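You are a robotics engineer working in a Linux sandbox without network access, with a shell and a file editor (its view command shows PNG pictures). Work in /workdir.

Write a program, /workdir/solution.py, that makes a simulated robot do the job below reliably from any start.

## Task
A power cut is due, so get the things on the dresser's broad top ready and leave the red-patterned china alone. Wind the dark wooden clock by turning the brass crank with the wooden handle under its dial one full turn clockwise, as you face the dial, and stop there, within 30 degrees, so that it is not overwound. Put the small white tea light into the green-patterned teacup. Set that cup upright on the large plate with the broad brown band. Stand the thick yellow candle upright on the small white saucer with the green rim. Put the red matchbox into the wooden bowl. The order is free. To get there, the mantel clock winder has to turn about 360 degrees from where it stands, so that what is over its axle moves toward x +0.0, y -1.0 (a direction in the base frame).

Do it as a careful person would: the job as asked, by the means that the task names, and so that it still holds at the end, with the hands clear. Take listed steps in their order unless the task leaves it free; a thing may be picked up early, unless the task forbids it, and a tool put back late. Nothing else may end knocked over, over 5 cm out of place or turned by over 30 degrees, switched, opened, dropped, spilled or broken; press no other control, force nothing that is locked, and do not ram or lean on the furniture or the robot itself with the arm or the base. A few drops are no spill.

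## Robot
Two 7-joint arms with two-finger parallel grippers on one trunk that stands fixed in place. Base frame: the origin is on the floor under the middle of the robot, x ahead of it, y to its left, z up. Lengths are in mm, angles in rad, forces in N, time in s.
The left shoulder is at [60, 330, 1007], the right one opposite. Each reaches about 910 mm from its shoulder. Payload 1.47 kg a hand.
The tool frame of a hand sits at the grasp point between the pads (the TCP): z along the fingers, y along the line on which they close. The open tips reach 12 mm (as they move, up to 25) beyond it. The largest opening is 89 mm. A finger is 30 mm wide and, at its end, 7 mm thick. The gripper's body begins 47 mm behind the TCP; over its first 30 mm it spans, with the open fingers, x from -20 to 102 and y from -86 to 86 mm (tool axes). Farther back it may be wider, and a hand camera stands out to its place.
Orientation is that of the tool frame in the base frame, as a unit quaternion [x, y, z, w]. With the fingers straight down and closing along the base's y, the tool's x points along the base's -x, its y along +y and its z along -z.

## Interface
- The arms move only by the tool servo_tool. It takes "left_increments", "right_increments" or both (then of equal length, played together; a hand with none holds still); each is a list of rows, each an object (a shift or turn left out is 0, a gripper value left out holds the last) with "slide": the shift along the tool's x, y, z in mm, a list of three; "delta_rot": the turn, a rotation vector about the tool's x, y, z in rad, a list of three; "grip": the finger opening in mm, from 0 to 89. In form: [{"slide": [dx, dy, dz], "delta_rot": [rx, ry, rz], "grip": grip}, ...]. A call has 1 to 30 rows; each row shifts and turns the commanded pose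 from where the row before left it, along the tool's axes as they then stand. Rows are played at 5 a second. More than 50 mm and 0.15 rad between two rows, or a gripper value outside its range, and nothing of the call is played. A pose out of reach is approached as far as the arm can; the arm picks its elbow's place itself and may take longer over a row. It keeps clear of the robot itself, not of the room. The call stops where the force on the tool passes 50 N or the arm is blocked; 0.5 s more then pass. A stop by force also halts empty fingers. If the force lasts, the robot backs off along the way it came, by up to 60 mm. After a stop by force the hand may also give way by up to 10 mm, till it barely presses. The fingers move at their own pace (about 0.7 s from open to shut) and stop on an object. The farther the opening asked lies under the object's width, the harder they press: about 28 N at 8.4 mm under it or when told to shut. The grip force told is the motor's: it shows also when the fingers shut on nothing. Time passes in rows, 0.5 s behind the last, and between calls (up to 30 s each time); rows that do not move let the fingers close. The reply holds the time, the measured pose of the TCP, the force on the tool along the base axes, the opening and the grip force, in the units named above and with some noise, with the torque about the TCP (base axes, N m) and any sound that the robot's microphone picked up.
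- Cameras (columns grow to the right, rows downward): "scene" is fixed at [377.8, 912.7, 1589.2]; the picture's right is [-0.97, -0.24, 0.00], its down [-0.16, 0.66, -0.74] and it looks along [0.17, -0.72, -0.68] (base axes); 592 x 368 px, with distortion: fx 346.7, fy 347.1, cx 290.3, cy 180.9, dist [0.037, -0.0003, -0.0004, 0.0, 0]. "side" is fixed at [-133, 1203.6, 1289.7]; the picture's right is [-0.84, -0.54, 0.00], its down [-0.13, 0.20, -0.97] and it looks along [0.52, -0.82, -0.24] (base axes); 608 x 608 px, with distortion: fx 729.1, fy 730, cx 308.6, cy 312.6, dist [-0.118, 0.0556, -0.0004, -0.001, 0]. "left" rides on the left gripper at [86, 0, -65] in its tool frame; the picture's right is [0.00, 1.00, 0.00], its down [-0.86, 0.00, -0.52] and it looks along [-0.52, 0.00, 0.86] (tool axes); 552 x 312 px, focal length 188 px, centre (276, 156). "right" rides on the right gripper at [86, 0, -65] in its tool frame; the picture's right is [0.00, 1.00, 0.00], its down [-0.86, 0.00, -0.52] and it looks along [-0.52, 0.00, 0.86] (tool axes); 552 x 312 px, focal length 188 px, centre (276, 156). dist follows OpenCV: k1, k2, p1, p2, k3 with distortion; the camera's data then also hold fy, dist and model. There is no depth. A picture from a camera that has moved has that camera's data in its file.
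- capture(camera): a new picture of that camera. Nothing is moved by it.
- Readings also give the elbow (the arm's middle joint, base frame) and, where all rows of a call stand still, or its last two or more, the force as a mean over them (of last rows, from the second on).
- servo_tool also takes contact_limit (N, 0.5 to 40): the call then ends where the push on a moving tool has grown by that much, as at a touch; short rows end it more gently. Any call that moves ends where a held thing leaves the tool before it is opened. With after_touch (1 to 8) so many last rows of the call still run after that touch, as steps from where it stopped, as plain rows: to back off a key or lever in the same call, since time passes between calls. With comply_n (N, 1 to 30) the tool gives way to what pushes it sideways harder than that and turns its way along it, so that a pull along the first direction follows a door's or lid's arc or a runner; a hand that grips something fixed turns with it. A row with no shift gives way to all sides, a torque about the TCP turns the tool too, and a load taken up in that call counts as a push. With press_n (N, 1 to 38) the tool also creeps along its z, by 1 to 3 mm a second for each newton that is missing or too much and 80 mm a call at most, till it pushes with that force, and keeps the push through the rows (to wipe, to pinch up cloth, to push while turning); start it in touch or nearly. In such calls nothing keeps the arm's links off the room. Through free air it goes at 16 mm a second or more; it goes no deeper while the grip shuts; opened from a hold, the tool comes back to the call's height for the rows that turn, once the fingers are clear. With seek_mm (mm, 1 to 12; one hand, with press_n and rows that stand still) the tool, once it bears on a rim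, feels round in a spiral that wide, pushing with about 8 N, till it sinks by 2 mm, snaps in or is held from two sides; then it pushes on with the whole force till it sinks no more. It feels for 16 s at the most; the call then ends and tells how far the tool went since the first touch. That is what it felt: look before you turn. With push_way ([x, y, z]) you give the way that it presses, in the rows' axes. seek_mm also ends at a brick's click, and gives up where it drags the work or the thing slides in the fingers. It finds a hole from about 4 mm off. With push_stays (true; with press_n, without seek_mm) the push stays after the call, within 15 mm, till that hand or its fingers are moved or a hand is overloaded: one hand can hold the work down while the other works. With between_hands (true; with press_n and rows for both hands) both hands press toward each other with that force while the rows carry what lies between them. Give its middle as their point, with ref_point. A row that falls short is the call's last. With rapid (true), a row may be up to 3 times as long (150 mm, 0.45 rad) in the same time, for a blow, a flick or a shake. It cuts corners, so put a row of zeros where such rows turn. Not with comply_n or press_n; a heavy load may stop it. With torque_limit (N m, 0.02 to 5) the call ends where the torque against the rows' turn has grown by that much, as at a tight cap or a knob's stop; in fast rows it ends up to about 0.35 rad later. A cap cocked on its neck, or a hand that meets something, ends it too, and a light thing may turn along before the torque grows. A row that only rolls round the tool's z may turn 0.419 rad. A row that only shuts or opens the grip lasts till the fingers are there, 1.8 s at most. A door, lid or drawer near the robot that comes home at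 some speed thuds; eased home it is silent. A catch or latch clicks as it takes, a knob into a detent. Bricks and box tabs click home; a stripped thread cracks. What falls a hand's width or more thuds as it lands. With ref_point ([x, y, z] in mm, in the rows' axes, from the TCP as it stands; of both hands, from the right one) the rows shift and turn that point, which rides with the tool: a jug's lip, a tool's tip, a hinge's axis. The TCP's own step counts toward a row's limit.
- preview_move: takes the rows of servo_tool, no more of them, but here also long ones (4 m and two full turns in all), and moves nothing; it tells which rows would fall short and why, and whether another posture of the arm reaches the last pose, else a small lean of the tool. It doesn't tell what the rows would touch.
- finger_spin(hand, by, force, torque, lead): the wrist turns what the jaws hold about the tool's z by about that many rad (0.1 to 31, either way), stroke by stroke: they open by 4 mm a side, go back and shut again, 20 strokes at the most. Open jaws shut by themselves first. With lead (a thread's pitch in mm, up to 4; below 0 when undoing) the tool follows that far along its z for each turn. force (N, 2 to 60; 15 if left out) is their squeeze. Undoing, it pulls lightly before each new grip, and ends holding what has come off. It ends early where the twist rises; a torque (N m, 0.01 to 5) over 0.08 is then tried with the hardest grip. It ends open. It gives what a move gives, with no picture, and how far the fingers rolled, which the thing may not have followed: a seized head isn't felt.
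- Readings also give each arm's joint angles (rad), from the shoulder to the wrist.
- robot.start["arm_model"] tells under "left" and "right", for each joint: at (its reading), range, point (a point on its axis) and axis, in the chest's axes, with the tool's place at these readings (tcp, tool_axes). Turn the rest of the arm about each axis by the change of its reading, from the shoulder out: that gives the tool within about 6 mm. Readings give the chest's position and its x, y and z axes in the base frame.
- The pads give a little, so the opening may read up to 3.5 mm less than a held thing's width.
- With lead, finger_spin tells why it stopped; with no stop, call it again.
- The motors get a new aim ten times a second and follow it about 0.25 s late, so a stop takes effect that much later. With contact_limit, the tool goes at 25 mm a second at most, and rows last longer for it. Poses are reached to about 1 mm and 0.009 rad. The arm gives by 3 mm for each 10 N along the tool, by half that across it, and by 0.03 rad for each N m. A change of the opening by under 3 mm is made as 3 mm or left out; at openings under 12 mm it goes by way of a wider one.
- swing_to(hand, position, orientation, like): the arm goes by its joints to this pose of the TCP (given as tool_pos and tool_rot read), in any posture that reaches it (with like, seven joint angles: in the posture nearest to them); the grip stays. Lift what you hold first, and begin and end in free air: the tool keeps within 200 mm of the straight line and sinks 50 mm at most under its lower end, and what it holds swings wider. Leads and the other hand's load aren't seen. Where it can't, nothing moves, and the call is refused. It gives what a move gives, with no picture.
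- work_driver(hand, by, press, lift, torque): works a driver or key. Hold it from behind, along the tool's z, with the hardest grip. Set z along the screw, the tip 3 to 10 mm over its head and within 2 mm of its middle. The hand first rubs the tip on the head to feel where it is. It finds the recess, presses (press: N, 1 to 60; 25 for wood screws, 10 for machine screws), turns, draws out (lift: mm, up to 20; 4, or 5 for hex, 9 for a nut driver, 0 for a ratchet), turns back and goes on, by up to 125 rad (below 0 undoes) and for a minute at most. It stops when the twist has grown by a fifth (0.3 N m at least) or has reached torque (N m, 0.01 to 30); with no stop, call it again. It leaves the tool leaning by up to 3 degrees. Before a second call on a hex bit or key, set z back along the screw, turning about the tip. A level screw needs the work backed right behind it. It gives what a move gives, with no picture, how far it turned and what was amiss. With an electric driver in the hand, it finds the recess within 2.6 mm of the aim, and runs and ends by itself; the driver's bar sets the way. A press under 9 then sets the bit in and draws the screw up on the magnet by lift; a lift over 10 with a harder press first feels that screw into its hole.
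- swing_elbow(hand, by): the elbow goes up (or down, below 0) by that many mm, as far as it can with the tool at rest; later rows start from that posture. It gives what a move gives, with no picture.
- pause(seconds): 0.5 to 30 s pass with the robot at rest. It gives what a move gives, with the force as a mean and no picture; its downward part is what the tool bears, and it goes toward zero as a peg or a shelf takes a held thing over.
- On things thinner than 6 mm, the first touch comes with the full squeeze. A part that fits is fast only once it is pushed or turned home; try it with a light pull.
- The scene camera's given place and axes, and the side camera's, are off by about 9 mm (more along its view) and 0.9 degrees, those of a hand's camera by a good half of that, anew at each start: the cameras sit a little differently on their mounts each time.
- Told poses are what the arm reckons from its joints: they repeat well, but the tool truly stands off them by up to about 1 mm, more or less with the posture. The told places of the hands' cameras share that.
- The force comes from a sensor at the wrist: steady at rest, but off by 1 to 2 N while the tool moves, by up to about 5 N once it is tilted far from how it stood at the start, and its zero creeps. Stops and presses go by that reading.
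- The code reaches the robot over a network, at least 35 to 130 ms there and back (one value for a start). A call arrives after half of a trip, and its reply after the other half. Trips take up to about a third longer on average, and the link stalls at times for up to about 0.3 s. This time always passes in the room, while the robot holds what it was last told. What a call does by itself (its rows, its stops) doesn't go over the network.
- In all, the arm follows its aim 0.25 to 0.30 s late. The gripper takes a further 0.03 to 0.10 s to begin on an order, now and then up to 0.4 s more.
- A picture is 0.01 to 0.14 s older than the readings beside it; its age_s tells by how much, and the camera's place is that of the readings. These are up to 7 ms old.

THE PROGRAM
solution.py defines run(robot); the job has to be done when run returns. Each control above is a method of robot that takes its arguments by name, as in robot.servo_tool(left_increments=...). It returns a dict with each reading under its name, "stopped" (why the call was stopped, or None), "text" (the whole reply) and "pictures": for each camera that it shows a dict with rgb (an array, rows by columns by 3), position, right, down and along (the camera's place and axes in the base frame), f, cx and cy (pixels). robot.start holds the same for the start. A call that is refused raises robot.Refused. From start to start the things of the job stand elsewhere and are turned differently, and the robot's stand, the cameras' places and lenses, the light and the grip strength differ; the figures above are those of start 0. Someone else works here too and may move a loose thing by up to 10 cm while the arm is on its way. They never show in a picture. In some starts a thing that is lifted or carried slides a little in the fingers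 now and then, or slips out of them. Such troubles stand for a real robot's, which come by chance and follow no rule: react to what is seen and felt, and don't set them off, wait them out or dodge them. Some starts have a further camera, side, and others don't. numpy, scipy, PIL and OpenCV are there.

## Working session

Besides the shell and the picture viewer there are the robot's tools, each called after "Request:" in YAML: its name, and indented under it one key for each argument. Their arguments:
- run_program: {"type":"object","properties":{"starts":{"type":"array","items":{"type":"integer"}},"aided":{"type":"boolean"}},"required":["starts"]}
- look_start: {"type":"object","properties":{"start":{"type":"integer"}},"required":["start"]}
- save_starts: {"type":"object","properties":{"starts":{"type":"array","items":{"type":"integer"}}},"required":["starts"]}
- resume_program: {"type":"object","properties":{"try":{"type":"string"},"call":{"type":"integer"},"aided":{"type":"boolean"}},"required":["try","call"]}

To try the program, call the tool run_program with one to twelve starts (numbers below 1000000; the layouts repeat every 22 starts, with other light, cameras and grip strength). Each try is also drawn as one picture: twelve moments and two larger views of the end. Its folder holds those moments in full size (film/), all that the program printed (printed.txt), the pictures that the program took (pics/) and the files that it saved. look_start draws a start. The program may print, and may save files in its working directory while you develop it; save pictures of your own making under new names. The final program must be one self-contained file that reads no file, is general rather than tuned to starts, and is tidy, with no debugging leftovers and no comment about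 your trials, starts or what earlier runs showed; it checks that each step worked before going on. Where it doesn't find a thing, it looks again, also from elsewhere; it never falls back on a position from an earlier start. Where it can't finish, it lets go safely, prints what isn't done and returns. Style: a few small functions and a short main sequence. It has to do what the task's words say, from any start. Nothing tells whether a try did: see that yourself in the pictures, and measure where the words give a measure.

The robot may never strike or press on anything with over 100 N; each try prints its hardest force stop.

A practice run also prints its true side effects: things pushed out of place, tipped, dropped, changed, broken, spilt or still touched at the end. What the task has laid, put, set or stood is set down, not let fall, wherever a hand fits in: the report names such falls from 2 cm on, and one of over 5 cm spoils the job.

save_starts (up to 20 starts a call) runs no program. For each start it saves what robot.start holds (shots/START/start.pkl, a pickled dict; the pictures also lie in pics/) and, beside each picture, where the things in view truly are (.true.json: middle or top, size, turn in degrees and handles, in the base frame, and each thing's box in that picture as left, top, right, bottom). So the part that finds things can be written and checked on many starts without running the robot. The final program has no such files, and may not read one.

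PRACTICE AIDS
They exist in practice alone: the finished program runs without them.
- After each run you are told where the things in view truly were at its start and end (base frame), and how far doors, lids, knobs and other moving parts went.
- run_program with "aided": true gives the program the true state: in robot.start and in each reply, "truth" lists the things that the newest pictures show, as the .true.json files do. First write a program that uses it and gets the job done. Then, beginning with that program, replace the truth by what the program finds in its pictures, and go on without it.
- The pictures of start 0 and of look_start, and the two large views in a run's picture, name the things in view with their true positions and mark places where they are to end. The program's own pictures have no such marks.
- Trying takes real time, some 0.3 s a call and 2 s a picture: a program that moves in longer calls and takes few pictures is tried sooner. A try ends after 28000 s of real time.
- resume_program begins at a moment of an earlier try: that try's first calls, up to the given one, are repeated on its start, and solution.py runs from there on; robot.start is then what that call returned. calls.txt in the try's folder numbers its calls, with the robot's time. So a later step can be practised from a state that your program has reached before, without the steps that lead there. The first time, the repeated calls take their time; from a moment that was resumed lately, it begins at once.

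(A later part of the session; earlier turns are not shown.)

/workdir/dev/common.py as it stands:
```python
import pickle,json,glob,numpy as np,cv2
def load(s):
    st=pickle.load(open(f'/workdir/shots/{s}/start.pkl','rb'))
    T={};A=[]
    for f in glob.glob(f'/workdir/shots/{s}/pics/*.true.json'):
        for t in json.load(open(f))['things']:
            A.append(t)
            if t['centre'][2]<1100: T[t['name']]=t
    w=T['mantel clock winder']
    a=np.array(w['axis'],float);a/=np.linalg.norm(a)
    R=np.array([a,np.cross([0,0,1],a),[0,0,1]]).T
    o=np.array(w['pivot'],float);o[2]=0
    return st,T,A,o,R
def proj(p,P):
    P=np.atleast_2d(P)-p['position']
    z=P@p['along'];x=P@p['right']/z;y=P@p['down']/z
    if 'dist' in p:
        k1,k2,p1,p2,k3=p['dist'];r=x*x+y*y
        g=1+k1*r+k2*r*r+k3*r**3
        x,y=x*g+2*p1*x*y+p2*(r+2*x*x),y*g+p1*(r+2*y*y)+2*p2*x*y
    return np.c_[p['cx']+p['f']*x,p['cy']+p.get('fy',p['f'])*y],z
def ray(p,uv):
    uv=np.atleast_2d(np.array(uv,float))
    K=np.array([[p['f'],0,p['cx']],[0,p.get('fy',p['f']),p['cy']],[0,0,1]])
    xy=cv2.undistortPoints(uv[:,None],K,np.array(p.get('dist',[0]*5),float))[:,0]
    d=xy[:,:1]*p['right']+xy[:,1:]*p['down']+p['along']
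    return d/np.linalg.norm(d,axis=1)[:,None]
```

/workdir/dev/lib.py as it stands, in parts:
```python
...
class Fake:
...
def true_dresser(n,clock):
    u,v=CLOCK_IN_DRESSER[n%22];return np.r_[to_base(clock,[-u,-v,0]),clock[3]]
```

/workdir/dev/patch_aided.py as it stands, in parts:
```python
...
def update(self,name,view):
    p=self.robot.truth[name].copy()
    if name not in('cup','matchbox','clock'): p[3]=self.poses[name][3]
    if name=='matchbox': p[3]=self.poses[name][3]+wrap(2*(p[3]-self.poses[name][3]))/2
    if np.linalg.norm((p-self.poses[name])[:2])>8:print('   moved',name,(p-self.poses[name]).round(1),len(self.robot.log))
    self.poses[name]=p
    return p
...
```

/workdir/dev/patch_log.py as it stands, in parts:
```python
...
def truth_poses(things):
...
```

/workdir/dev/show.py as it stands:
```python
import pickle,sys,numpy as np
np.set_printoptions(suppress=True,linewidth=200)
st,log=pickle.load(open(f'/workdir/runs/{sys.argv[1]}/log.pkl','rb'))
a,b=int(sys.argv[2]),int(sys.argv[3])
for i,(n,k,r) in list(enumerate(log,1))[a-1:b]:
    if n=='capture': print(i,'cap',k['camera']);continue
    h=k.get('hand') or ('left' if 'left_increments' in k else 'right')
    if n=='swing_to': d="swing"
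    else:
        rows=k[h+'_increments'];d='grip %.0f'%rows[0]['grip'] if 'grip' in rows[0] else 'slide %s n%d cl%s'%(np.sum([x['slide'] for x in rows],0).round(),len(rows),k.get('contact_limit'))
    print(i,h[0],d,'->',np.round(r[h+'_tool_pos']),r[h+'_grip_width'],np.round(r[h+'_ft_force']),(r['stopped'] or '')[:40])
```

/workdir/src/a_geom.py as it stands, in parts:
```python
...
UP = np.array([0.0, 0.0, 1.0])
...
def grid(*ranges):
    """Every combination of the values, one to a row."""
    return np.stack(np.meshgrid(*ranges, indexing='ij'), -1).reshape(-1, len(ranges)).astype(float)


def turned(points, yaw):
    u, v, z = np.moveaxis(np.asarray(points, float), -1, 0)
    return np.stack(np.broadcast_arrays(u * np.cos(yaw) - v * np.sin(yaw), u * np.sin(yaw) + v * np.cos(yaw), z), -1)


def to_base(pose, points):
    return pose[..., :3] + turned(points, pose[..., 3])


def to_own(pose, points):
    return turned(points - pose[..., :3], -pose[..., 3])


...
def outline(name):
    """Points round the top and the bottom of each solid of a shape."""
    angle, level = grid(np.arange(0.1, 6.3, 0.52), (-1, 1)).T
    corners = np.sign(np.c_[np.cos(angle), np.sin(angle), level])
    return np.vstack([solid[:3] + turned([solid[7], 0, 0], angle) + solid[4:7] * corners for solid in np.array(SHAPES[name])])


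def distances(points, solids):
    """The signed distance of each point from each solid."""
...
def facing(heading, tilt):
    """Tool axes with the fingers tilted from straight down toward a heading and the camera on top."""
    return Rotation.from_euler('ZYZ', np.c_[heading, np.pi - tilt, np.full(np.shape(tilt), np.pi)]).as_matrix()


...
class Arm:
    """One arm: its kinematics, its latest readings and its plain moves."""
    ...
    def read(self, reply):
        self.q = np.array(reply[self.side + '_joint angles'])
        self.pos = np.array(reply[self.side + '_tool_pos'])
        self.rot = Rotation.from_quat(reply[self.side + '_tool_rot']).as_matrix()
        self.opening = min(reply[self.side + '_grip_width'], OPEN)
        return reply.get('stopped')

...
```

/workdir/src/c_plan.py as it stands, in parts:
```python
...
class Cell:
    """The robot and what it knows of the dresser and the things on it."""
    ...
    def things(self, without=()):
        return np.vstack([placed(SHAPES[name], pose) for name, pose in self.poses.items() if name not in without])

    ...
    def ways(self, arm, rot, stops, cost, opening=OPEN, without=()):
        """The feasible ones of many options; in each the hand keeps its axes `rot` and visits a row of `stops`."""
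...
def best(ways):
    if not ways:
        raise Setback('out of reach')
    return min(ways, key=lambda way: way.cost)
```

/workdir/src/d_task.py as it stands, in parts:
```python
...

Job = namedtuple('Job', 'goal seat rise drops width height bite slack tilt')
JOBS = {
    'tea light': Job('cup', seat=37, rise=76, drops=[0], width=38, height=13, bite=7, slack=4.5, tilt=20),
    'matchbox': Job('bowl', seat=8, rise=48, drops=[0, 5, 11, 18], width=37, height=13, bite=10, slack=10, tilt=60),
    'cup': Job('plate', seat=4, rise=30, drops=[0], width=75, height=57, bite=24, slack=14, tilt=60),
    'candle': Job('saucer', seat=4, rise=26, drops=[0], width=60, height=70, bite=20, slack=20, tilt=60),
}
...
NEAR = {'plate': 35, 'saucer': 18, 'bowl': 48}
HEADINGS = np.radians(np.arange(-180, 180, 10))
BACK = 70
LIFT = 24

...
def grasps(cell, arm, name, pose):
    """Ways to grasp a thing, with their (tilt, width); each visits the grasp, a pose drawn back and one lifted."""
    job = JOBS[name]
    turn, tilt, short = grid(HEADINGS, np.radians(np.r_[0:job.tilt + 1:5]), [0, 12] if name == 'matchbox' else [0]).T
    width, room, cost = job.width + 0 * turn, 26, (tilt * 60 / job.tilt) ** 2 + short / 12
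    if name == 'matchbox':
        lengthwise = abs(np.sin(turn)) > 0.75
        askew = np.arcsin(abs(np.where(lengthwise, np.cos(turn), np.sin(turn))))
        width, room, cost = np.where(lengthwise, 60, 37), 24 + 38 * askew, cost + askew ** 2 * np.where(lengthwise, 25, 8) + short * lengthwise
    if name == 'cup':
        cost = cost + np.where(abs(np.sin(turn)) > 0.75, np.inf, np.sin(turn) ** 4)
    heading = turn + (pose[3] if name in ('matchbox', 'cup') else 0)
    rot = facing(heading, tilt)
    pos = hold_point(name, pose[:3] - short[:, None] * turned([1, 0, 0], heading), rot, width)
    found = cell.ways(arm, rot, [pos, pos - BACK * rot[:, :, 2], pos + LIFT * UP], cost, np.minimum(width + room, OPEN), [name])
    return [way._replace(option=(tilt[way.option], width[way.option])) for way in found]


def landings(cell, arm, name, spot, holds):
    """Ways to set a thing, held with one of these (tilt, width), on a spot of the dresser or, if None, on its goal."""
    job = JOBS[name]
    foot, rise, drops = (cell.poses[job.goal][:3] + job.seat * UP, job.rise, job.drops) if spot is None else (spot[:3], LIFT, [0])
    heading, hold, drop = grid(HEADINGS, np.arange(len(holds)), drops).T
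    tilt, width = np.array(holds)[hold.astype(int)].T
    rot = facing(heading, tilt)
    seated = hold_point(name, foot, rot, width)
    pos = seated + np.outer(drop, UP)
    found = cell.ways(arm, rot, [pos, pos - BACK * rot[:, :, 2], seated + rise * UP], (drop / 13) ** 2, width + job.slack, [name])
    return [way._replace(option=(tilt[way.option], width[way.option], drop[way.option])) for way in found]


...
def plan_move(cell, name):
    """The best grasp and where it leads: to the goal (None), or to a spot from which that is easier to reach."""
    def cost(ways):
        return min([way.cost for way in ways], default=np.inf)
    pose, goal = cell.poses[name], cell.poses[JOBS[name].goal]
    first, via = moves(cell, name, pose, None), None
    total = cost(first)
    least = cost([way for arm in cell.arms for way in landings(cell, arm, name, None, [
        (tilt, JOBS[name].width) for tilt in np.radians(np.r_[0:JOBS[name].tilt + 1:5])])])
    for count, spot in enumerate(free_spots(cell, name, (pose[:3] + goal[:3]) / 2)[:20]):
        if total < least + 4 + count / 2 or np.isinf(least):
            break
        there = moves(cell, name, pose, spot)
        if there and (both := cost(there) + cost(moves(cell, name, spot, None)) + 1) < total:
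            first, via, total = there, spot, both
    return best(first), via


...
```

Request:
run_program:
  starts: [45,28,48,49,50,51,52,53]
  aided: true

```text
start 45: the program ran to its end; ended at 218 s after 133 calls; force stops 0; side effects: none; picture: runs/015_start45/film.png
truly, at the start (base frame, mm): mantel clock winder middle [826.0, 72.0, 951.0], turned to 0.0 degrees (shut 0.0, open 360.0); tea light middle [793.0, -178.0, 907.0], turned 71.0 degrees; teacup middle [621.0, -278.0, 932.0], turned -35.0 degrees; brown-rimmed plate middle [689.0, -476.0, 908.0], turned 43.0 degrees; candle middle [393.0, -527.0, 945.0], turned 156.0 degrees; saucer middle [612.0, -272.0, 905.0], turned -37.0 degrees; matchbox middle [534.0, -580.0, 908.0], turned 91.0 degrees; wooden dish middle [899.0, -320.0, 923.0], turned -128.0 degrees
truly, at the end (base frame, mm): mantel clock winder middle [828.0, 73.0, 951.0], turned to 364.4 degrees (shut 0.0, open 360.0); tea light middle [845.0, -191.0, 907.0], turned 74.0 degrees; teacup middle [699.0, -484.0, 932.0], turned -49.0 degrees; brown-rimmed plate middle [689.0, -476.0, 908.0], turned 43.0 degrees; candle middle [611.0, -272.0, 949.0], turned -162.0 degrees; saucer middle [612.0, -272.0, 905.0], turned -37.0 degrees; matchbox middle [902.0, -318.0, 916.0], turned 180.0 degrees; wooden dish middle [899.0, -320.0, 923.0], turned -128.0 degrees
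truly, parts that move: mantel clock winder turns from 0 (shut) to 360 (open) degrees: 0 at the start, 0 to 364.4 on the way, 364.4 at the end; dresser left drawer slides from 0 (shut) to 336 (open) mm: 0 at the start, 0 to 0 on the way, 0 at the end; dresser right drawer slides from 0 (shut) to 336 (open) mm: 0 at the start, 0 to 0 on the way, 0 at the end
tea light: the tea light is not where it was
tea light: out of reach
tea light: out of reach
tea light: out of reach
tea light: out of reach
tea light: out of reach
tea light: out of reach
tea light: out of reach
tea light: out of reach
matchbox: the bowl is not where it was
tea light: out of reach
tea light: out of reach
tea light: out of reach
tea light: out of reach
tea light: out of reach
tea light: out of reach
tea light: out of reach
tea light: out of reach
tea light: out of reach
Not done: tea light
calls 133 real 213 cpu 36

start 28: the program ran to its end; ended at 237 s after 150 calls; force stops 0; side effects: none; picture: runs/015_start28/film.png
truly, at the start (base frame, mm): mantel clock winder middle [584.0, 790.0, 951.0], turned to 0.0 degrees (shut 0.0, open 360.0); tea light middle [691.0, 597.0, 907.0], turned -115.0 degrees; teacup middle [686.0, 397.0, 932.0], turned 10.0 degrees; brown-rimmed plate middle [750.0, 230.0, 908.0], turned 0.0 degrees; candle middle [774.0, -19.0, 945.0], turned 1.0 degrees; saucer middle [675.0, 395.0, 905.0], turned 8.0 degrees; matchbox middle [896.0, 163.0, 908.0], turned -103.0 degrees; wooden dish middle [882.0, 536.0, 923.0], turned 15.0 degrees
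truly, at the end (base frame, mm): mantel clock winder middle [584.0, 786.0, 952.0], turned to 348.1 degrees (shut 0.0, open 360.0); tea light middle [749.0, 227.0, 918.0], turned -172.0 degrees; teacup middle [761.0, 227.0, 932.0], turned -2.0 degrees; brown-rimmed plate middle [750.0, 230.0, 908.0], turned 0.0 degrees; candle middle [676.0, 393.0, 949.0], turned 39.0 degrees; saucer middle [675.0, 395.0, 905.0], turned 8.0 degrees; matchbox middle [881.0, 535.0, 916.0], turned -80.0 degrees; wooden dish middle [882.0, 536.0, 923.0], turned 15.0 degrees
truly, parts that move: mantel clock winder turns from 0 (shut) to 360 (open) degrees: 0 at the start, 0 to 348.1 on the way, 348.1 at the end; dresser left drawer slides from 0 (shut) to 336 (open) mm: 0 at the start, 0 to 0 on the way, 0 at the end; dresser right drawer slides from 0 (shut) to 336 (open) mm: 0 at the start, 0 to 0 on the way, 0 at the end
   cup share 30 0.6 err [ 2.8 -1.3] 1.45
   stop 114 servo_tool 10 stopped in row 20 (left hand): the force on the tool changed by as much as was asked; the commanded pose now l
clock: the fingers were stopped
All done.
calls 150 real 213 cpu 34

start 48: the program ran to its end; ended at 279 s after 157 calls; force stops 0; side effects: none; picture: runs/015_start48/film.png
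truly, at the start (base frame, mm): mantel clock winder middle [571.0, 230.0, 951.0], turned to 0.0 degrees (shut 0.0, open 360.0); tea light middle [540.0, -81.0, 907.0], turned -8.0 degrees; teacup middle [673.0, -163.0, 932.0], turned 10.0 degrees; brown-rimmed plate middle [806.0, -402.0, 908.0], turned 14.0 degrees; candle middle [626.0, -522.0, 945.0], turned 62.0 degrees; saucer middle [662.0, -165.0, 905.0], turned 8.0 degrees; matchbox middle [558.0, -425.0, 908.0], turned 128.0 degrees; wooden dish middle [886.0, -21.0, 923.0], turned -34.0 degrees; mantel clock middle [667.0, 230.0, 1022.0], turned -90.0 degrees
truly, at the end (base frame, mm): mantel clock winder middle [571.0, 227.0, 952.0], turned to 353.2 degrees (shut 0.0, open 360.0); tea light middle [807.0, -403.0, 918.0], turned -29.0 degrees; teacup middle [819.0, -405.0, 932.0], turned -11.0 degrees; brown-rimmed plate middle [806.0, -402.0, 908.0], turned 14.0 degrees; candle middle [662.0, -164.0, 949.0], turned 142.0 degrees; saucer middle [662.0, -165.0, 905.0], turned 8.0 degrees; matchbox middle [887.0, -21.0, 916.0], turned -170.0 degrees; wooden dish middle [886.0, -21.0, 923.0], turned -34.0 degrees
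truly, parts that move: mantel clock winder turns from 0 (shut) to 360 (open) degrees: 0 at the start, 0 to 353.2 on the way, 353.2 at the end; dresser left drawer slides from 0 (shut) to 336 (open) mm: 0 at the start, 0 to 0 on the way, 0 at the end; dresser right drawer slides from 0 (shut) to 336 (open) mm: 0 at the start, 0 to 0 on the way, 0 at the end
   cup share 30 0.78 err [-0.1  0.1] 1.56
matchbox: the right arm refused a move: it found no way there; nothing moved
   find 132 clock 3 25 False err [1.0, -0.0, 0.0] score 0.3
   find 132 clock 3 None False err [1.0, -0.0, 0.0] score 0.3
   find 152 clock 3 None True err [151.0, -480.0, 0.0] score 0.58
All done.
calls 156 real 245 cpu 44

start 49: the program ran to its end; ended at 237 s after 137 calls; force stops 0; side effects: none; picture: runs/015_start49/film.png
truly, at the start (base frame, mm): mantel clock winder middle [728.0, 44.0, 951.0], turned to 0.0 degrees (shut 0.0, open 360.0); tea light middle [631.0, -164.0, 907.0], turned -16.0 degrees; teacup middle [523.0, -306.0, 932.0], turned -35.0 degrees; brown-rimmed plate middle [400.0, -473.0, 908.0], turned 59.0 degrees; candle middle [290.0, -619.0, 945.0], turned -109.0 degrees; saucer middle [513.0, -300.0, 905.0], turned -37.0 degrees; matchbox middle [522.0, -622.0, 908.0], turned -141.0 degrees; wooden dish middle [716.0, -399.0, 923.0], turned -81.0 degrees; teacup middle [589.0, -698.0, 1202.0], turned -162.0 degrees; saucer middle [600.0, -694.0, 1176.0], turned -125.0 degrees; teacup middle [486.0, -800.0, 1202.0], turned -165.0 degrees; saucer middle [497.0, -797.0, 1176.0], turned -116.0 degrees; teacup middle [691.0, -595.0, 1202.0], turned -165.0 degrees; saucer middle [702.0, -592.0, 1176.0], turned -73.0 degrees; drinking glass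 middle [559.0, -636.0, 1520.0], turned -121.0 degrees; drinking glass middle [499.0, -696.0, 1520.0], turned -108.0 degrees
truly, at the end (base frame, mm): mantel clock winder middle [728.0, 44.0, 951.0], turned to 360.6 degrees (shut 0.0, open 360.0); tea light middle [401.0, -474.0, 918.0], turned -56.0 degrees; teacup middle [410.0, -481.0, 932.0], turned -36.0 degrees; brown-rimmed plate middle [400.0, -473.0, 908.0], turned 59.0 degrees; candle middle [515.0, -301.0, 949.0], turned -55.0 degrees; saucer middle [514.0, -300.0, 905.0], turned -37.0 degrees; matchbox middle [715.0, -400.0, 916.0], turned -110.0 degrees; wooden dish middle [716.0, -399.0, 923.0], turned -81.0 degrees; teacup middle [486.0, -800.0, 1202.0], turned -165.0 degrees; saucer middle [497.0, -797.0, 1176.0], turned -116.0 degrees; drinking glass middle [439.0, -756.0, 1520.0], turned -111.0 degrees
truly, parts that move: mantel clock winder turns from 0 (shut) to 360 (open) degrees: 0 at the start, 0 to 360.6 on the way, 360.6 at the end; dresser left drawer slides from 0 (shut) to 336 (open) mm: 0 at the start, 0 to 0 on the way, 0 at the end; dresser right drawer slides from 0 (shut) to 336 (open) mm: 0 at the start, 0 to 0 on the way, 0 at the end
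   cup share 29 0.76 err [ 0.8 -3.1] 1.46
candle: the saucer is not where it was
All done.
calls 137 real 196 cpu 36

start 50: the program ran to its end; ended at 220 s after 129 calls; force stops 0; side effects: none; picture: runs/015_start50/film.png
truly, at the start (base frame, mm): mantel clock winder middle [584.0, 790.0, 951.0], turned to 0.0 degrees (shut 0.0, open 360.0); tea light middle [691.0, 597.0, 907.0], turned -115.0 degrees; teacup middle [686.0, 397.0, 932.0], turned 10.0 degrees; brown-rimmed plate middle [750.0, 230.0, 908.0], turned 0.0 degrees; candle middle [774.0, -19.0, 945.0], turned 1.0 degrees; saucer middle [675.0, 395.0, 905.0], turned 8.0 degrees; matchbox middle [896.0, 163.0, 908.0], turned -103.0 degrees; wooden dish middle [882.0, 536.0, 923.0], turned 15.0 degrees
truly, at the end (base frame, mm): mantel clock winder middle [584.0, 787.0, 952.0], turned to 352.4 degrees (shut 0.0, open 360.0); tea light middle [752.0, 230.0, 918.0], turned -169.0 degrees; teacup middle [762.0, 230.0, 932.0], turned 0.0 degrees; brown-rimmed plate middle [750.0, 230.0, 908.0], turned 0.0 degrees; candle middle [677.0, 396.0, 949.0], turned 40.0 degrees; saucer middle [675.0, 395.0, 905.0], turned 8.0 degrees; matchbox middle [882.0, 534.0, 916.0], turned -80.0 degrees; wooden dish middle [882.0, 536.0, 923.0], turned 15.0 degrees
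truly, parts that move: mantel clock winder turns from 0 (shut) to 360 (open) degrees: 0 at the start, 0 to 352.4 on the way, 352.4 at the end; dresser left drawer slides from 0 (shut) to 336 (open) mm: 0 at the start, 0 to 0 on the way, 0 at the end; dresser right drawer slides from 0 (shut) to 336 (open) mm: 0 at the start, 0 to 0 on the way, 0 at the end
   cup share 31 0.63 err [ 3.2 -1.3] 1.44
candle: the saucer is not where it was
All done.
calls 129 real 202 cpu 34

start 51: the program ran to its end; ended at 245 s after 145 calls; force stops 0; side effects: none; picture: runs/015_start51/film.png
truly, at the start (base frame, mm): mantel clock winder middle [741.0, 58.0, 951.0], turned to 0.0 degrees (shut 0.0, open 360.0); tea light middle [572.0, -153.0, 907.0], turned 178.0 degrees; teacup middle [536.0, -293.0, 932.0], turned -35.0 degrees; brown-rimmed plate middle [553.0, -618.0, 908.0], turned 125.0 degrees; candle middle [347.0, -564.0, 945.0], turned -32.0 degrees; saucer middle [527.0, -286.0, 905.0], turned -37.0 degrees; matchbox middle [356.0, -371.0, 908.0], turned -114.0 degrees; wooden dish middle [751.0, -391.0, 923.0], turned 25.0 degrees; teacup middle [557.0, -729.0, 1202.0], turned -165.0 degrees; teacup middle [660.0, -627.0, 1202.0], turned -162.0 degrees; saucer middle [568.0, -726.0, 1176.0], turned -116.0 degrees; saucer middle [670.0, -624.0, 1176.0], turned -125.0 degrees; dresser right glass door middle [542.0, -511.0, 1626.0], turned to 0.0 degrees (shut 0.0, open 100.0)
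truly, at the end (base frame, mm): mantel clock winder middle [744.0, 60.0, 952.0], turned to 368.4 degrees (shut 0.0, open 360.0); tea light middle [550.0, -615.0, 918.0], turned 107.0 degrees; teacup middle [557.0, -625.0, 932.0], turned -50.0 degrees; brown-rimmed plate middle [553.0, -618.0, 908.0], turned 125.0 degrees; candle middle [526.0, -288.0, 949.0], turned 6.0 degrees; saucer middle [527.0, -286.0, 905.0], turned -37.0 degrees; matchbox middle [750.0, -392.0, 916.0], turned -31.0 degrees; wooden dish middle [751.0, -391.0, 923.0], turned 25.0 degrees; teacup middle [557.0, -729.0, 1202.0], turned -165.0 degrees; saucer middle [568.0, -726.0, 1176.0], turned -116.0 degrees
truly, parts that move: mantel clock winder turns from 0 (shut) to 360 (open) degrees: 0 at the start, 0 to 368.4 on the way, 368.4 at the end; dresser right glass door turns from 0 (shut) to 100 (open) degrees: 0 at the start, 0 to 0 on the way, 0 at the end; dresser right drawer slides from 0 (shut) to 336 (open) mm: 0 at the start, 0 to 0 on the way, 0 at the end; dresser left drawer slides from 0 (shut) to 336 (open) mm: 0 at the start, 0 to 0 on the way, 0 at the end
   cup share 28 0.78 err [-3.1 -1. ] 1.49
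candle: the saucer is not where it was
All done.
calls 145 real 213 cpu 34

start 52: the program ran to its end; ended at 287 s after 168 calls; force stops 0; side effects: none; picture: runs/015_start52/film.png
truly, at the start (base frame, mm): mantel clock winder middle [541.0, 330.0, 951.0], turned to 0.0 degrees (shut 0.0, open 360.0); tea light middle [524.0, -130.0, 907.0], turned 150.0 degrees; teacup middle [643.0, -63.0, 932.0], turned 10.0 degrees; brown-rimmed plate middle [707.0, -230.0, 908.0], turned 0.0 degrees; candle middle [528.0, -264.0, 945.0], turned -140.0 degrees; saucer middle [632.0, -65.0, 905.0], turned 8.0 degrees; matchbox middle [849.0, -378.0, 908.0], turned 90.0 degrees; wooden dish middle [822.0, 93.0, 923.0], turned 94.0 degrees; mantel clock middle [637.0, 330.0, 1022.0], turned -90.0 degrees
truly, at the end (base frame, mm): mantel clock winder middle [541.0, 326.0, 952.0], turned to 349.7 degrees (shut 0.0, open 360.0); tea light middle [708.0, -230.0, 918.0], turned 117.0 degrees; teacup middle [718.0, -225.0, 932.0], turned 29.0 degrees; brown-rimmed plate middle [707.0, -230.0, 908.0], turned 0.0 degrees; candle middle [633.0, -66.0, 949.0], turned -121.0 degrees; saucer middle [632.0, -65.0, 905.0], turned 8.0 degrees; matchbox middle [830.0, 98.0, 916.0], turned -151.0 degrees; wooden dish middle [822.0, 93.0, 923.0], turned 94.0 degrees
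truly, parts that move: mantel clock winder turns from 0 (shut) to 360 (open) degrees: 0 at the start, 0 to 349.7 on the way, 349.7 at the end; dresser left drawer slides from 0 (shut) to 336 (open) mm: 0 at the start, 0 to 0 on the way, 0 at the end; dresser right drawer slides from 0 (shut) to 336 (open) mm: 0 at the start, 0 to 0 on the way, 0 at the end
   cup share 29 0.78 err [ 1.5 -0.9] 1.57
   plan 35 matchbox right 50 37 7.3 
matchbox: the right hand fell short
   plan 44 matchbox right 50 37 15.3 
matchbox: the matchbox is not where it was
   plan 47 matchbox right 50 37 13.3 
candle: the saucer is not where it was
   crank 124 115
All done.
calls 168 real 257 cpu 49

start 53: the program ran to its end; ended at 292 s after 166 calls; force stops 0; side effects: none; picture: runs/015_start53/film.png
truly, at the start (base frame, mm): mantel clock winder middle [484.0, 290.0, 951.0], turned to 0.0 degrees (shut 0.0, open 360.0); tea light middle [552.0, 65.0, 907.0], turned -35.0 degrees; teacup middle [586.0, -103.0, 932.0], turned 10.0 degrees; brown-rimmed plate middle [784.0, -268.0, 908.0], turned -82.0 degrees; candle middle [537.0, -493.0, 945.0], turned 174.0 degrees; saucer middle [575.0, -105.0, 905.0], turned 8.0 degrees; matchbox middle [785.0, -466.0, 908.0], turned 88.0 degrees; wooden dish middle [784.0, 23.0, 923.0], turned 148.0 degrees; mantel clock middle [580.0, 290.0, 1022.0], turned -90.0 degrees; pencil middle [702.0, 210.0, 993.0], turned 180.0 degrees; pencil middle [715.0, 197.0, 993.0], turned -90.0 degrees; pencil middle [715.0, 223.0, 993.0], turned 90.0 degrees; pencil middle [728.0, 210.0, 993.0], turned 0.0 degrees
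truly, at the end (base frame, mm): mantel clock winder middle [484.0, 287.0, 952.0], turned to 353.5 degrees (shut 0.0, open 360.0); tea light middle [784.0, -268.0, 918.0], turned -86.0 degrees; teacup middle [796.0, -269.0, 932.0], turned -9.0 degrees; brown-rimmed plate middle [784.0, -268.0, 908.0], turned -82.0 degrees; candle middle [575.0, -104.0, 949.0], turned -136.0 degrees; saucer middle [575.0, -105.0, 905.0], turned 8.0 degrees; matchbox middle [783.0, 25.0, 916.0], turned -160.0 degrees; wooden dish middle [784.0, 23.0, 923.0], turned 148.0 degrees
truly, parts that move: mantel clock winder turns from 0 (shut) to 360 (open) degrees: 0 at the start, 0 to 353.5 on the way, 353.5 at the end; dresser right drawer slides from 0 (shut) to 336 (open) mm: 0 at the start, 0 to 0 on the way, 0 at the end; dresser left drawer slides from 0 (shut) to 336 (open) mm: 0 at the start, 0 to 0 on the way, 0 at the end
   cup share 36 0.82 err [2.8 1.5] 1.54
   crank 105 114
All done.
calls 166 real 240 cpu 33
```

```bash
cd /workdir/dev && python show.py 015_start45 1 32; ls ../runs/015_start45/pics | head -30; python s9.py 015,45,24,'tea light' 015,48,128,clock 015,48,130,clock 015,48,132,clock 2>&1 | tail; ls ../runs/015_start48/pics | tail -12
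```

```text
1 r swing -> [ 274. -369. 1246.] 88.7 [ 0.  0. -0.] 
2 r swing -> [ 239. -454. 1245.] 88.7 [0. 0. 0.] 
3 r swing -> [ 174. -529. 1237.] 88.7 [ 0.  0. -0.] 
4 l swing -> [ 394.  248. 1324.] 88.7 [0. 0. 0.] 
5 l swing -> [ 547.   59. 1313.] 88.7 [ 0. -0. -0.] 
6 l swing -> [ 758.   29. 1188.] 88.7 [0. 0. 0.] 
7 cap left
8 l swing -> [ 574. -154. 1188.] 88.7 [ 0. -0. -0.] 
9 cap left
10 l swing -> [ 402. -348. 1187.] 88.7 [ 0. -0. -0.] 
11 cap left
12 l swing -> [ 636.   54. 1246.] 88.7 [-0. -0.  0.] 
13 l swing -> [ 625.   54. 1189.] 88.7 [ 0. -0.  0.] 
14 l swing -> [ 617.   57. 1152.] 88.7 [ 0.  0. -0.] 
15 l swing -> [ 636.   76. 1160.] 88.7 [-0. -0.  0.] 
16 l swing -> [ 673.  114. 1120.] 88.7 [ 0.  0. -0.] 
17 l swing -> [ 707.  170. 1094.] 88.7 [-0. -0. -0.] 
18 l swing -> [ 715.  168. 1094.] 88.7 [-0.  0. -0.] 
19 cap left
20 l swing -> [ 560.  404. 1203.] 88.7 [ 0.  0. -0.] 
21 l swing -> [ 174.  529. 1238.] 88.7 [-0. -0.  0.] 
22 r grip 64 -> [ 175. -529. 1237.] 64.1 [0. 0. 0.] 
23 r swing -> [ 200. -512. 1270.] 64.1 [0. 0. 0.] 
24 r swing -> [ 425. -534. 1214.] 64.1 [0. 0. 0.] 
25 r swing -> [ 633. -399. 1118.] 64.1 [ 0. -0.  0.] 
26 r swing -> [ 769. -186.  997.] 64.1 [ 0.  0. -0.] 
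27 cap right
28 r slide [ 4. -1. 35.] n7 cl4 -> [ 781. -182.  966.] 64.1 [0. 0. 1.] 
29 cap right
30 r slide [ -4.   1. -34.] n3 clNone -> [ 768. -187.  997.] 64.1 [0. 0. 0.] 
31 r grip 61 -> [ 769. -187.  997.] 60.9 [0. 0. 0.] 
32 r swing -> [ 679. -381.  993.] 60.9 [0. 0. 0.] 
000_left.json
000_left.png
000_right.json
000_right.png
000_scene.json
000_scene.png
000_side.json
000_side.png
009_left.json
009_left.png
011_left.json
011_left.png
014_left.json
014_left.png
024_left.json
024_left.png
034_right.json
034_right.png
037_right.json
037_right.png
043_right.json
043_right.png
046_right.json
046_right.png
056_right.json
056_right.png
058_right.json
058_right.png
064_right.json
064_right.png
  File "/workdir/dev/s9.py", line 25, in <module>
    A=[a.split(',') for a in sys.argv[1:]];show([(f'{a[0]}_start{a[1]}',int(a[2]),a[3]) for a in A])
                                           ~~~~^^^^^^^^^^^^^^^^^^^^^^^^^^^^^^^^^^^^^^^^^^^^^^^^^^^^^
  File "/workdir/dev/s9.py", line 13, in show
    c,v,T=cell_at(run,i);lk={'face':CLOCK_FACE,'handle':CUP_HANDLE}.get(n) or LOOKS[n];n={'face':'clock','handle':'cup'}.get(n,n)
          ~~~~~~~^^^^^^^
  File "/workdir/dev/s9.py", line 4, in cell_at
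    s=views(run,lambda s:s['own'] and s['i']==i)[0];v=s['v'];T=s['T']
      ~~~~~~~~~~~~~~~~~~~~~~~~~~~~~~~~~~~~~~~~~~^^^
IndexError: list index out of range
157_right.json
157_right.png
160_right.json
160_right.png
167_left.json
167_left.png
175_right.json
175_right.png
183_left.json
183_left.png
187_scene.json
187_scene.png
```

View /workdir/runs/015_start45/film.png

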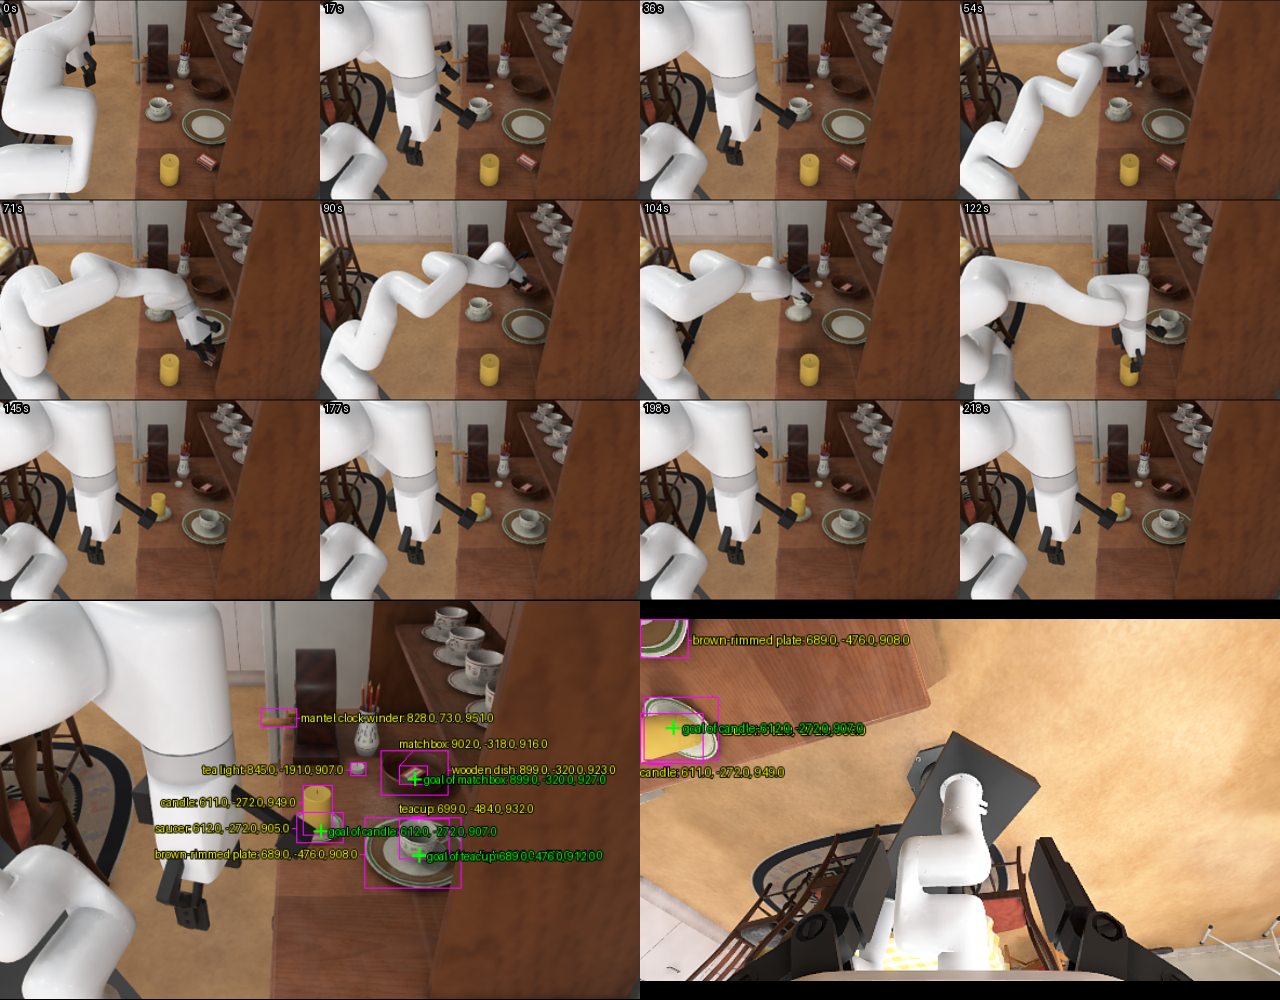

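```bash
cd /workdir/dev && cat lib.py; sed -n 1,40p s2.py; ls; ls ../shots | wc -l; cat moved.py
```

```text
import sys,glob,time,pickle,json
_src=''.join(open(f).read() for f in sorted(glob.glob('/workdir/src/[a-e]_*.py')))
exec(compile(_src,'core','exec'))
import common
class Fake:
    class Refused(Exception):pass
    def __init__(s,st): s.start=st
CLOCK_IN_DRESSER={0:(45,330),1:(45,334.5),2:(45,382.5),3:(13,280),4:(132,280),5:(45,396),6:(45,340),7:(45,314.5),8:(102,280),9:(45,340),10:(45,368),11:(45,355),12:(45,247),13:(45,357),14:(81,280),15:(10,280),16:(85,280),17:(91,280),18:(45,342),19:(45,346),20:(45,243),21:(95,280)}
def true_dresser(n,clock):
    u,v=CLOCK_IN_DRESSER[n%22];return np.r_[to_base(clock,[-u,-v,0]),clock[3]]
from data import *
X=pickle.load(open('X.pkl','rb'))
def fix(v,run,cam):
    if (run,cam) in X:
        x=X[run,cam];v.camera=None;v.told=v.told+x[:3]@v.axes;v.told_axes=Rotation.from_rotvec(x[3:]/300).as_matrix()@v.axes
def draw(v,segs,im,k,col=(0,255,0)):
    px,d=v.project(segs)
    for (a,b),dd in zip(px,d):
        if dd.min()>10 and abs(px).max()<1e5:cv2.line(im,tuple(((a+.5)*k-.5).round().astype(int)),tuple(((b+.5)*k-.5).round().astype(int)),col,1,cv2.LINE_AA)
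if __name__=='__main__':
  a=np.linspace(0,2*np.pi,33);h=np.linspace(0,np.pi,17)
  segs=np.vstack([lines([(-10,-150,z),(-10,150,z),(110,150,z),(110,-150,z),(-10,-150,z)],8) for z in(0,22)]+[lines(np.c_[0*a,68.5*np.cos(a),162+68.5*np.sin(a)],1)]+
    [lines(np.vstack([[u,90,22],np.c_[0*h+u,90*np.cos(h),155+90*np.sin(h)],[u,-90,22]]),1) for u in(0,100)])
  out=[]
  for run,k in(('010_start14',3),('010_start14',7),('010_start17',3),('010_start17',-3)):
    S=[s for s in views(run,lambda s:s['own'] and s['i']>0)];s=S[k];v=s['v'];fix(v,run,s['cam'])
    im=cv2.resize((255*(v.rgb/255)**.6).astype(np.uint8),None,fx=1.6,fy=1.6,interpolation=cv2.INTER_CUBIC);draw(v,to_base(s['T']['clock'],segs),im,1.6);out.append(im)
  cv2.imwrite('/tmp/a.png',np.vstack([np.hstack(out[:2]),np.hstack(out[2:])])[...,::-1])
CAL=pickle.load(open('cal.pkl','rb')) if os.path.exists('cal.pkl') else {}
def exact(v,run,cam):
    f=f'/workdir/runs/{run}/tilt.pkl'
    if (run,cam) in CAL:
        v.camera.tilt=pickle.load(open(f,'rb'))[cam];x=CAL[run,cam];c,a=v.centre,v.axes
        v.camera=None;v.told=c+x[:3]@a;v.told_axes=Rotation.from_rotvec(x[3:]/300).as_matrix()@a;return True
    if (run,cam) in X:
        x=X[run,cam];c,a=v.centre,v.axes;v.camera=None;v.told=c+x[:3]@a;v.told_axes=Rotation.from_rotvec(x[3:]/300).as_matrix()@a;return True
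X.pkl
base0.py
build.sh
cache
cal.pkl
cal.py
cal0left.npy
carry.py
common.py
cupm.py
data.py
f1.py
f2.py
f3.py
f4.py
f5.py
f6.py
f7.py
face.py
face2.py
face3.py
fing.py
geo.py
inhand.py
kin0.py
left_a.png
lib.py
list.py
list2.py
mall.sh
meas.py
meas2.py
meas3.py
meas4.py
meas5.py
mk.py
mock.py
mont.py
moved.py
o.png
o2.png
ortho.py
ov.py
patch_aided.py
patch_log.py
red.py
right_a.png
s1.py
s10.py
s11.py
s12.py
s13.py
s14.py
s2.py
s3.py
s4.py
s5.py
s6.py
s7.py
s8.py
s9.py
sag.py
scene_a.png
scene_b.png
sheet.py
show.py
side_a.png
sw.py
sw2.py
t1.py
t2.py
t3.py
t4.py
t5.py
t6.py
t7.py
t8.py
t9.py
tl.py
vase.py
25
from data import *
for run in sys.argv[1:] or RUNS:
    st,log=pickle.load(open(f'/workdir/runs/{run}/log.pkl','rb'))
    T=truth_poses(st.get('truth') or []);grips=[]
    for i,(n,k,r) in enumerate(log,1):
        if n!='capture':
            for h in('left','right'):
                if r[h+'_finger_force']>8:grips.append((i,np.array(r[h+'_tool_pos'])))
        for name,p in truth_poses(r.get('truth') or []).items():
            if name!='crank' and name in T and np.linalg.norm((p-T[name])[:2])>2.5:
                if not any(np.linalg.norm((g-T[name][:3])[:2])<45 for j,g in grips if j>T.get(name+'i',0)-3):print(run,i,name,(p-T[name])[:3].round(),round(np.degrees(wrap(p[3]-T[name][3]))),'since',T.get(name+'i',0))
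            T[name]=p;T[name+'i']=i
```

```bash
cd /workdir/dev && python moved.py 2>&1 | tail -40; sed -n 1,60p mock.py; cat mall.sh
```

```text
010_start12 71 matchbox [18. 37.  0.] 0 since 70
010_start12 72 matchbox [10. 22.  0.] 0 since 71
010_start12 73 matchbox [ 9. 19.  0.] 0 since 72
010_start16 29 tea light [ 38. -67.   0.] -12 since 28
011_start14 247 candle [ 33. -54.   0.] 5 since 246
011_start14 248 candle [ 5. -9.  0.] 0 since 247
011_start27 26 tea light [-45. -72.   0.] -5 since 25
012_start29 23 tea light [ 59. -58.   0.] 0 since 22
012_start36 48 matchbox [60. 22.  0.] -1 since 47
013_start34 29 tea light [ 26. -56.   0.] 3 since 28
013_start34 31 tea light [  9. -19.   0.] 0 since 30
013_start39 270 tea light [ 3. -1.  0.] -3 since 269
013_start39 270 cup [ 3. -1.  0.] -3 since 269
013_start39 270 plate [ 4. -1.  0.] -4 since 269
013_start39 298 saucer [45. -2.  0.] -6 since 297
013_start39 306 saucer [ -3. -13.   0.] -8 since 305
013_start39 322 saucer [-28. -19.   0.] -13 since 321
013_start40 85 candle [ 72. -32.   0.] 9 since 84
014_start43 38 tea light [-65. -15.   0.] 5 since 37
014_start66 24 tea light [59.  9.  0.] 14 since 23
015_start45 28 tea light [ 52. -13.   0.] 3 since 27
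from lib import *
exec(open('/workdir/dev/patch_aided.py').read())
import traceback
class Mock:
    """kinematic stand-in"""
    mock=True
    class Refused(Exception):pass
    def __init__(s,n):
        st,T,A,o,R=common.load(n);s.start=dict(st,truth=list(T.values()));s.T=T
        s.arms={h:Arm(s,h) for h in('left','right')};s.held=None;s.P=truth_poses(T.values());s.n=0
    def reply(s,stopped=None):
        r={'stopped':stopped}
        for h,a in s.arms.items():
            _,_,p,R=a.chain(a.q[None]);a.pos,a.rot=p[0],R[0]
            r.update({h+'_joint angles':a.q,h+'_tool_pos':p[0],h+'_tool_rot':Rotation.from_matrix(R[0]).as_quat(),h+'_grip_width':a.opening})
        return r
    def swing_to(s,hand,position,orientation,like):
        s.arms[hand].q=np.array(like);s.n+=1;return s.reply()
    def capture(s,camera): return {'pictures':{camera:s.start['pictures'][camera]}}
    def servo_tool(s,**k):
        h='left' if 'left_increments' in k else 'right';a=s.arms[h];rows=k[h+'_increments']
        if 'grip' in rows[0]:
            a.opening=rows[0]['grip']
            if s.want is not None: a.opening+=11
            return s.reply()
        p=a.pos+a.rot@np.sum([r['slide'] for r in rows],0)
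        lo=Arm.LOW.copy();Arm.LOW=np.array([-3,-2,-3,.45,-3,-1.6,-3]);q,ok=a.solve(p[None],a.rot[None],a.q[None]);Arm.LOW=lo
        a.q=q[0];return s.reply()
def desc(w): return f"{w.arm.side[0]} h{np.degrees(wrap(np.arctan2(w.rot[0,1],-w.rot[1,1])-YAW)):.0f} t{np.degrees(np.arccos(-w.rot[2,2])):.0f} o{w.opening:.0f} c{w.cost:.1f}"
_route=route
def route(arm,goal,gaps):
    try:return _route(arm,goal,gaps)
    except Setback:
        g=gaps(np.linspace(arm.q,goal,20));np.set_printoptions(linewidth=200,suppress=True)
        print('ROUTE',arm.side,arm.cargo and arm.cargo.name,arm.q.round(2),goal.round(2),'\n',g.min(1).round(),g.argmin(1),g.shape);raise
import lib;lib.route=route
def trial(n):
    m=Mock(n);rec=Rec(m);t=time.time()
    cell=Cell(rec);d=cell.poses['dresser'];out=[]
    for v in (320,0,-320): out.append(cell.look_at(to_base(d,[220,v,0]),d[3],460).owner.side[0])
    del cell.poses['clutter'];cell.poses.update({k:v for k,v in rec.truth.items() if k!='crank'});cell.poses['dresser']=true_dresser(n,cell.poses['clock']);cell.poses['crank']=cell.poses['clock'];global YAW;YAW=cell.poses['clock'][3]
    for a in cell.arms: cell.rest(a)
    for name in ('tea light','matchbox','cup','candle'):
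      job=JOBS[name]
      try:
        for i in range(3):
            g,spot=plan_move(cell,name);arm=g.arm
            cell.travel(arm,g.postures[1]);arm.swing(g.postures[0])
            corners = [to_base(solid[:4], turned([solid[7], 0, 0], angle) + solid[4:7] * np.sign([np.cos(angle), np.sin(angle), level]))
               for solid in placed(SHAPES[name], cell.poses[name]) for angle in np.arange(0.1, 6.3, 0.52) for level in (-1, 1)]
            arm.cargo = Cargo(name, (corners - arm.pos) @ arm.rot, UP @ arm.rot)
            arm.swing(g.postures[2]);arm.opening=m.arms[arm.side].opening=g.option[1]
            l=best(landings(cell,arm,name,spot,[g.option]));n0=m.n;cell.travel(arm,l.postures[2]);n1=m.n-n0
            arm.cargo=None;arm.swing(l.postures[1]);arm.opening=m.arms[arm.side].opening=89
            hd=np.arctan2(*(l.rot @ g.rot.T)[1::-1, 0])
            cell.poses[name]=np.r_[cell.poses[job.goal][:3]+job.seat*UP if spot is None else spot[:3],cell.poses[name][3]+hd]
            out.append(f"| {name[:3]} {desc(g)} ({n1})"+('' if spot is None else ' RELAY'))
            if spot is None:
                if name=='tea light':del cell.poses[name]
                if name=='matchbox':out.append(f'drop{l.option[2]:.0f}')
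export OMP_NUM_THREADS=1 OPENBLAS_NUM_THREADS=1; (python mock.py 0 1 2 3 4 5 6 7 8 9 10 > /tmp/m1.txt 2>&1 & python mock.py 11 12 13 14 15 16 17 18 19 20 21 > /tmp/m2.txt 2>&1; wait); cat /tmp/m1.txt /tmp/m2.txt
```

```bash
cd /workdir && python - <<'E'
p='src/d_task.py';s=open(p).read()
s=s.replace("'goal seat rise drops width height bite slack tilt'","'goal seat rise drops width height bite slack'")
s=s.replace(", tilt=20)",")").replace(", tilt=60)",")")
s=s.replace("HEADINGS = np.radians(np.arange(-180, 180, 10))\n","HEADINGS = np.radians(np.arange(-180, 180, 10))\nTILTS = np.radians(np.arange(0, 61, 5))\n")
s=s.replace("grid(HEADINGS, np.radians(np.r_[0:job.tilt + 1:5]), [0, 12]","grid(HEADINGS, TILTS, [0, 12]")
s=s.replace("26, (tilt * 60 / job.tilt) ** 2 + short / 12","26, tilt ** 2 + short / 12")
s=s.replace("""    found = cell.ways(arm, rot, [pos, pos - BACK * rot[:, :, 2], seated + rise * UP], (drop / 13) ** 2, width + job.slack, [name])
""","""    cost = np.where(tilt > 0.36, np.inf, 8 * tilt ** 2) if spot is None and job.goal == 'cup' else (drop / 13) ** 2
    found = cell.ways(arm, rot, [pos, pos - BACK * rot[:, :, 2], seated + rise * UP], cost, width + job.slack, [name])
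""")
s=s.replace("""    least = cost([way for arm in cell.arms for way in landings(cell, arm, name, None, [
        (tilt, JOBS[name].width) for tilt in np.radians(np.r_[0:JOBS[name].tilt + 1:5])])])
""","""    least = cost([way for arm in cell.arms for way in landings(cell, arm, name, None, grid(TILTS, [JOBS[name].width]))])
""")
open(p,'w').write(s)
E
cat > dev/disp.py <<'E'
from data import *
def cell_of(n):
    st,T,A,o,R=common.load(n);P=truth_poses(T.values())
    c=Cell.__new__(Cell);rob=Fake(st);c.arms=[Arm(rob,'left'),Arm(rob,'right')];c.rests={};c.shunned=[];c.lost=set();c.fallen=set()
    c.poses={'dresser':true_dresser(n,P['clock'])};c.poses.update({k:v for k,v in P.items() if k!='crank'});c.poses['crank']=c.poses['clock']
    for arm in c.arms:
        heading=np.radians(np.arange(-75,76,15));spots=arm.shoulder+turned([230,0,230],heading)
        c.rests[arm]=best(c.ways(arm,facing(heading,0*heading),[spots],abs(heading+1.05*arm.sense))).postures[0];arm.q=c.rests[arm]
    return c
if __name__=='__main__':
  rg=np.random.default_rng(int(sys.argv[1]))
  for n in map(int,sys.argv[3:]):
    c=cell_of(n);out=[]
    if 'vase' not in c.poses:out.append('NOVASE')
    for name in JOBS:
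        p0=c.poses[name].copy();k=0;res=''
        for t in range(200):
            if k>=int(sys.argv[2]) or name=='cup':break
            p=p0.copy();p[:3]+=turned([rg.uniform(50,100),0,0],rg.uniform(0,6.3));p[3]+=rg.normal(0,.15)
            pts=to_base(p,outline(name));uv=to_own(c.poses['dresser'],pts)
            if uv[:,0].min()<15 or abs(uv[:,1]).max()>485 or distances(pts+UP*(pts[:,2:]<903)*4,c.things([name])[2:]).min()<8:continue
            c.poses[name]=p;k+=1
            try:
                g,spot=plan_move(c,name);res+=('r' if spot is not None else '.') if g.cost<8 else 'H'
            except Setback:
                res+=f' X{to_own(c.poses["dresser"],p[:3])[:2].round().astype(int).tolist()}g{distances(pts,c.things([name])[2:]).min():.0f} '
        out.append(name[:3]+' '+res)
        c.poses[name]=np.r_[c.poses[JOBS[name].goal][:3]+JOBS[name].seat*UP,p0[3]]
        if name=='tea light':del c.poses[name]
    print(n,' | '.join(out),flush=True)
E
cd dev; export OMP_NUM_THREADS=1 OPENBLAS_NUM_THREADS=1; (timeout 560 python disp.py 0 8 0 1 2 3 4 5 6 7 8 9 10 > /tmp/m1.txt 2>&1 & timeout 560 python disp.py 0 8 11 12 13 14 15 16 17 18 19 20 21 > /tmp/m2.txt 2>&1; wait); cat /tmp/m1.txt /tmp/m2.txt
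```

```text
0 tea ........ | mat  X[439, -410]g15 ..r. X[463, -367]g21 r X[458, -352]g26  | cup  | can ........
1 NOVASE | tea .r...r. X[187, 223]g10  | mat ........ | cup  | can ........
2 NOVASE | tea ........ | mat ........ | cup  | can ........
3 tea ........ | mat ........ | cup  | can ........
4 NOVASE | tea ........ | mat ........ | cup  | can ........
5 NOVASE | tea ........ | mat ........ | cup  | can ........
6 NOVASE | tea ........ | mat  X[377, -267]g90 .. X[390, -317]g105 . X[357, -371]g56 .H | cup  | can ........
7 NOVASE | tea ........ | mat ........ | cup  | can ........
8 NOVASE | tea ........ | mat . X[447, -420]g8 ...H.. | cup  | can ........
9 tea ........ | mat ........ | cup  | can ........
10 NOVASE | tea ........ | mat ........ | cup  | can ........
11 tea ........ | mat ...r..r. | cup  | can ........
12 tea ........ | mat rrrrrrrr | cup  | can ........
13 NOVASE | tea ........ | mat ........ | cup  | can ........
14 NOVASE | tea .... X[36, 212]g10 ... | mat rrrrrrrr | cup  | can ........
15 NOVASE | tea ........ | mat ........ | cup  | can ........
16 NOVASE | tea ....r. X[41, 211]g9 . | mat rrrHH..H | cup  | can ........
17 NOVASE | tea ........ | mat ........ | cup  | can ........
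18 NOVASE | tea ........ | mat r....... | cup  | can ........
19 NOVASE | tea ........ | mat ........ | cup  | can ........
20 NOVASE | tea ........ | mat ........ | cup  | can ........
21 NOVASE | tea ........ | mat ........ | cup  | can ........
```

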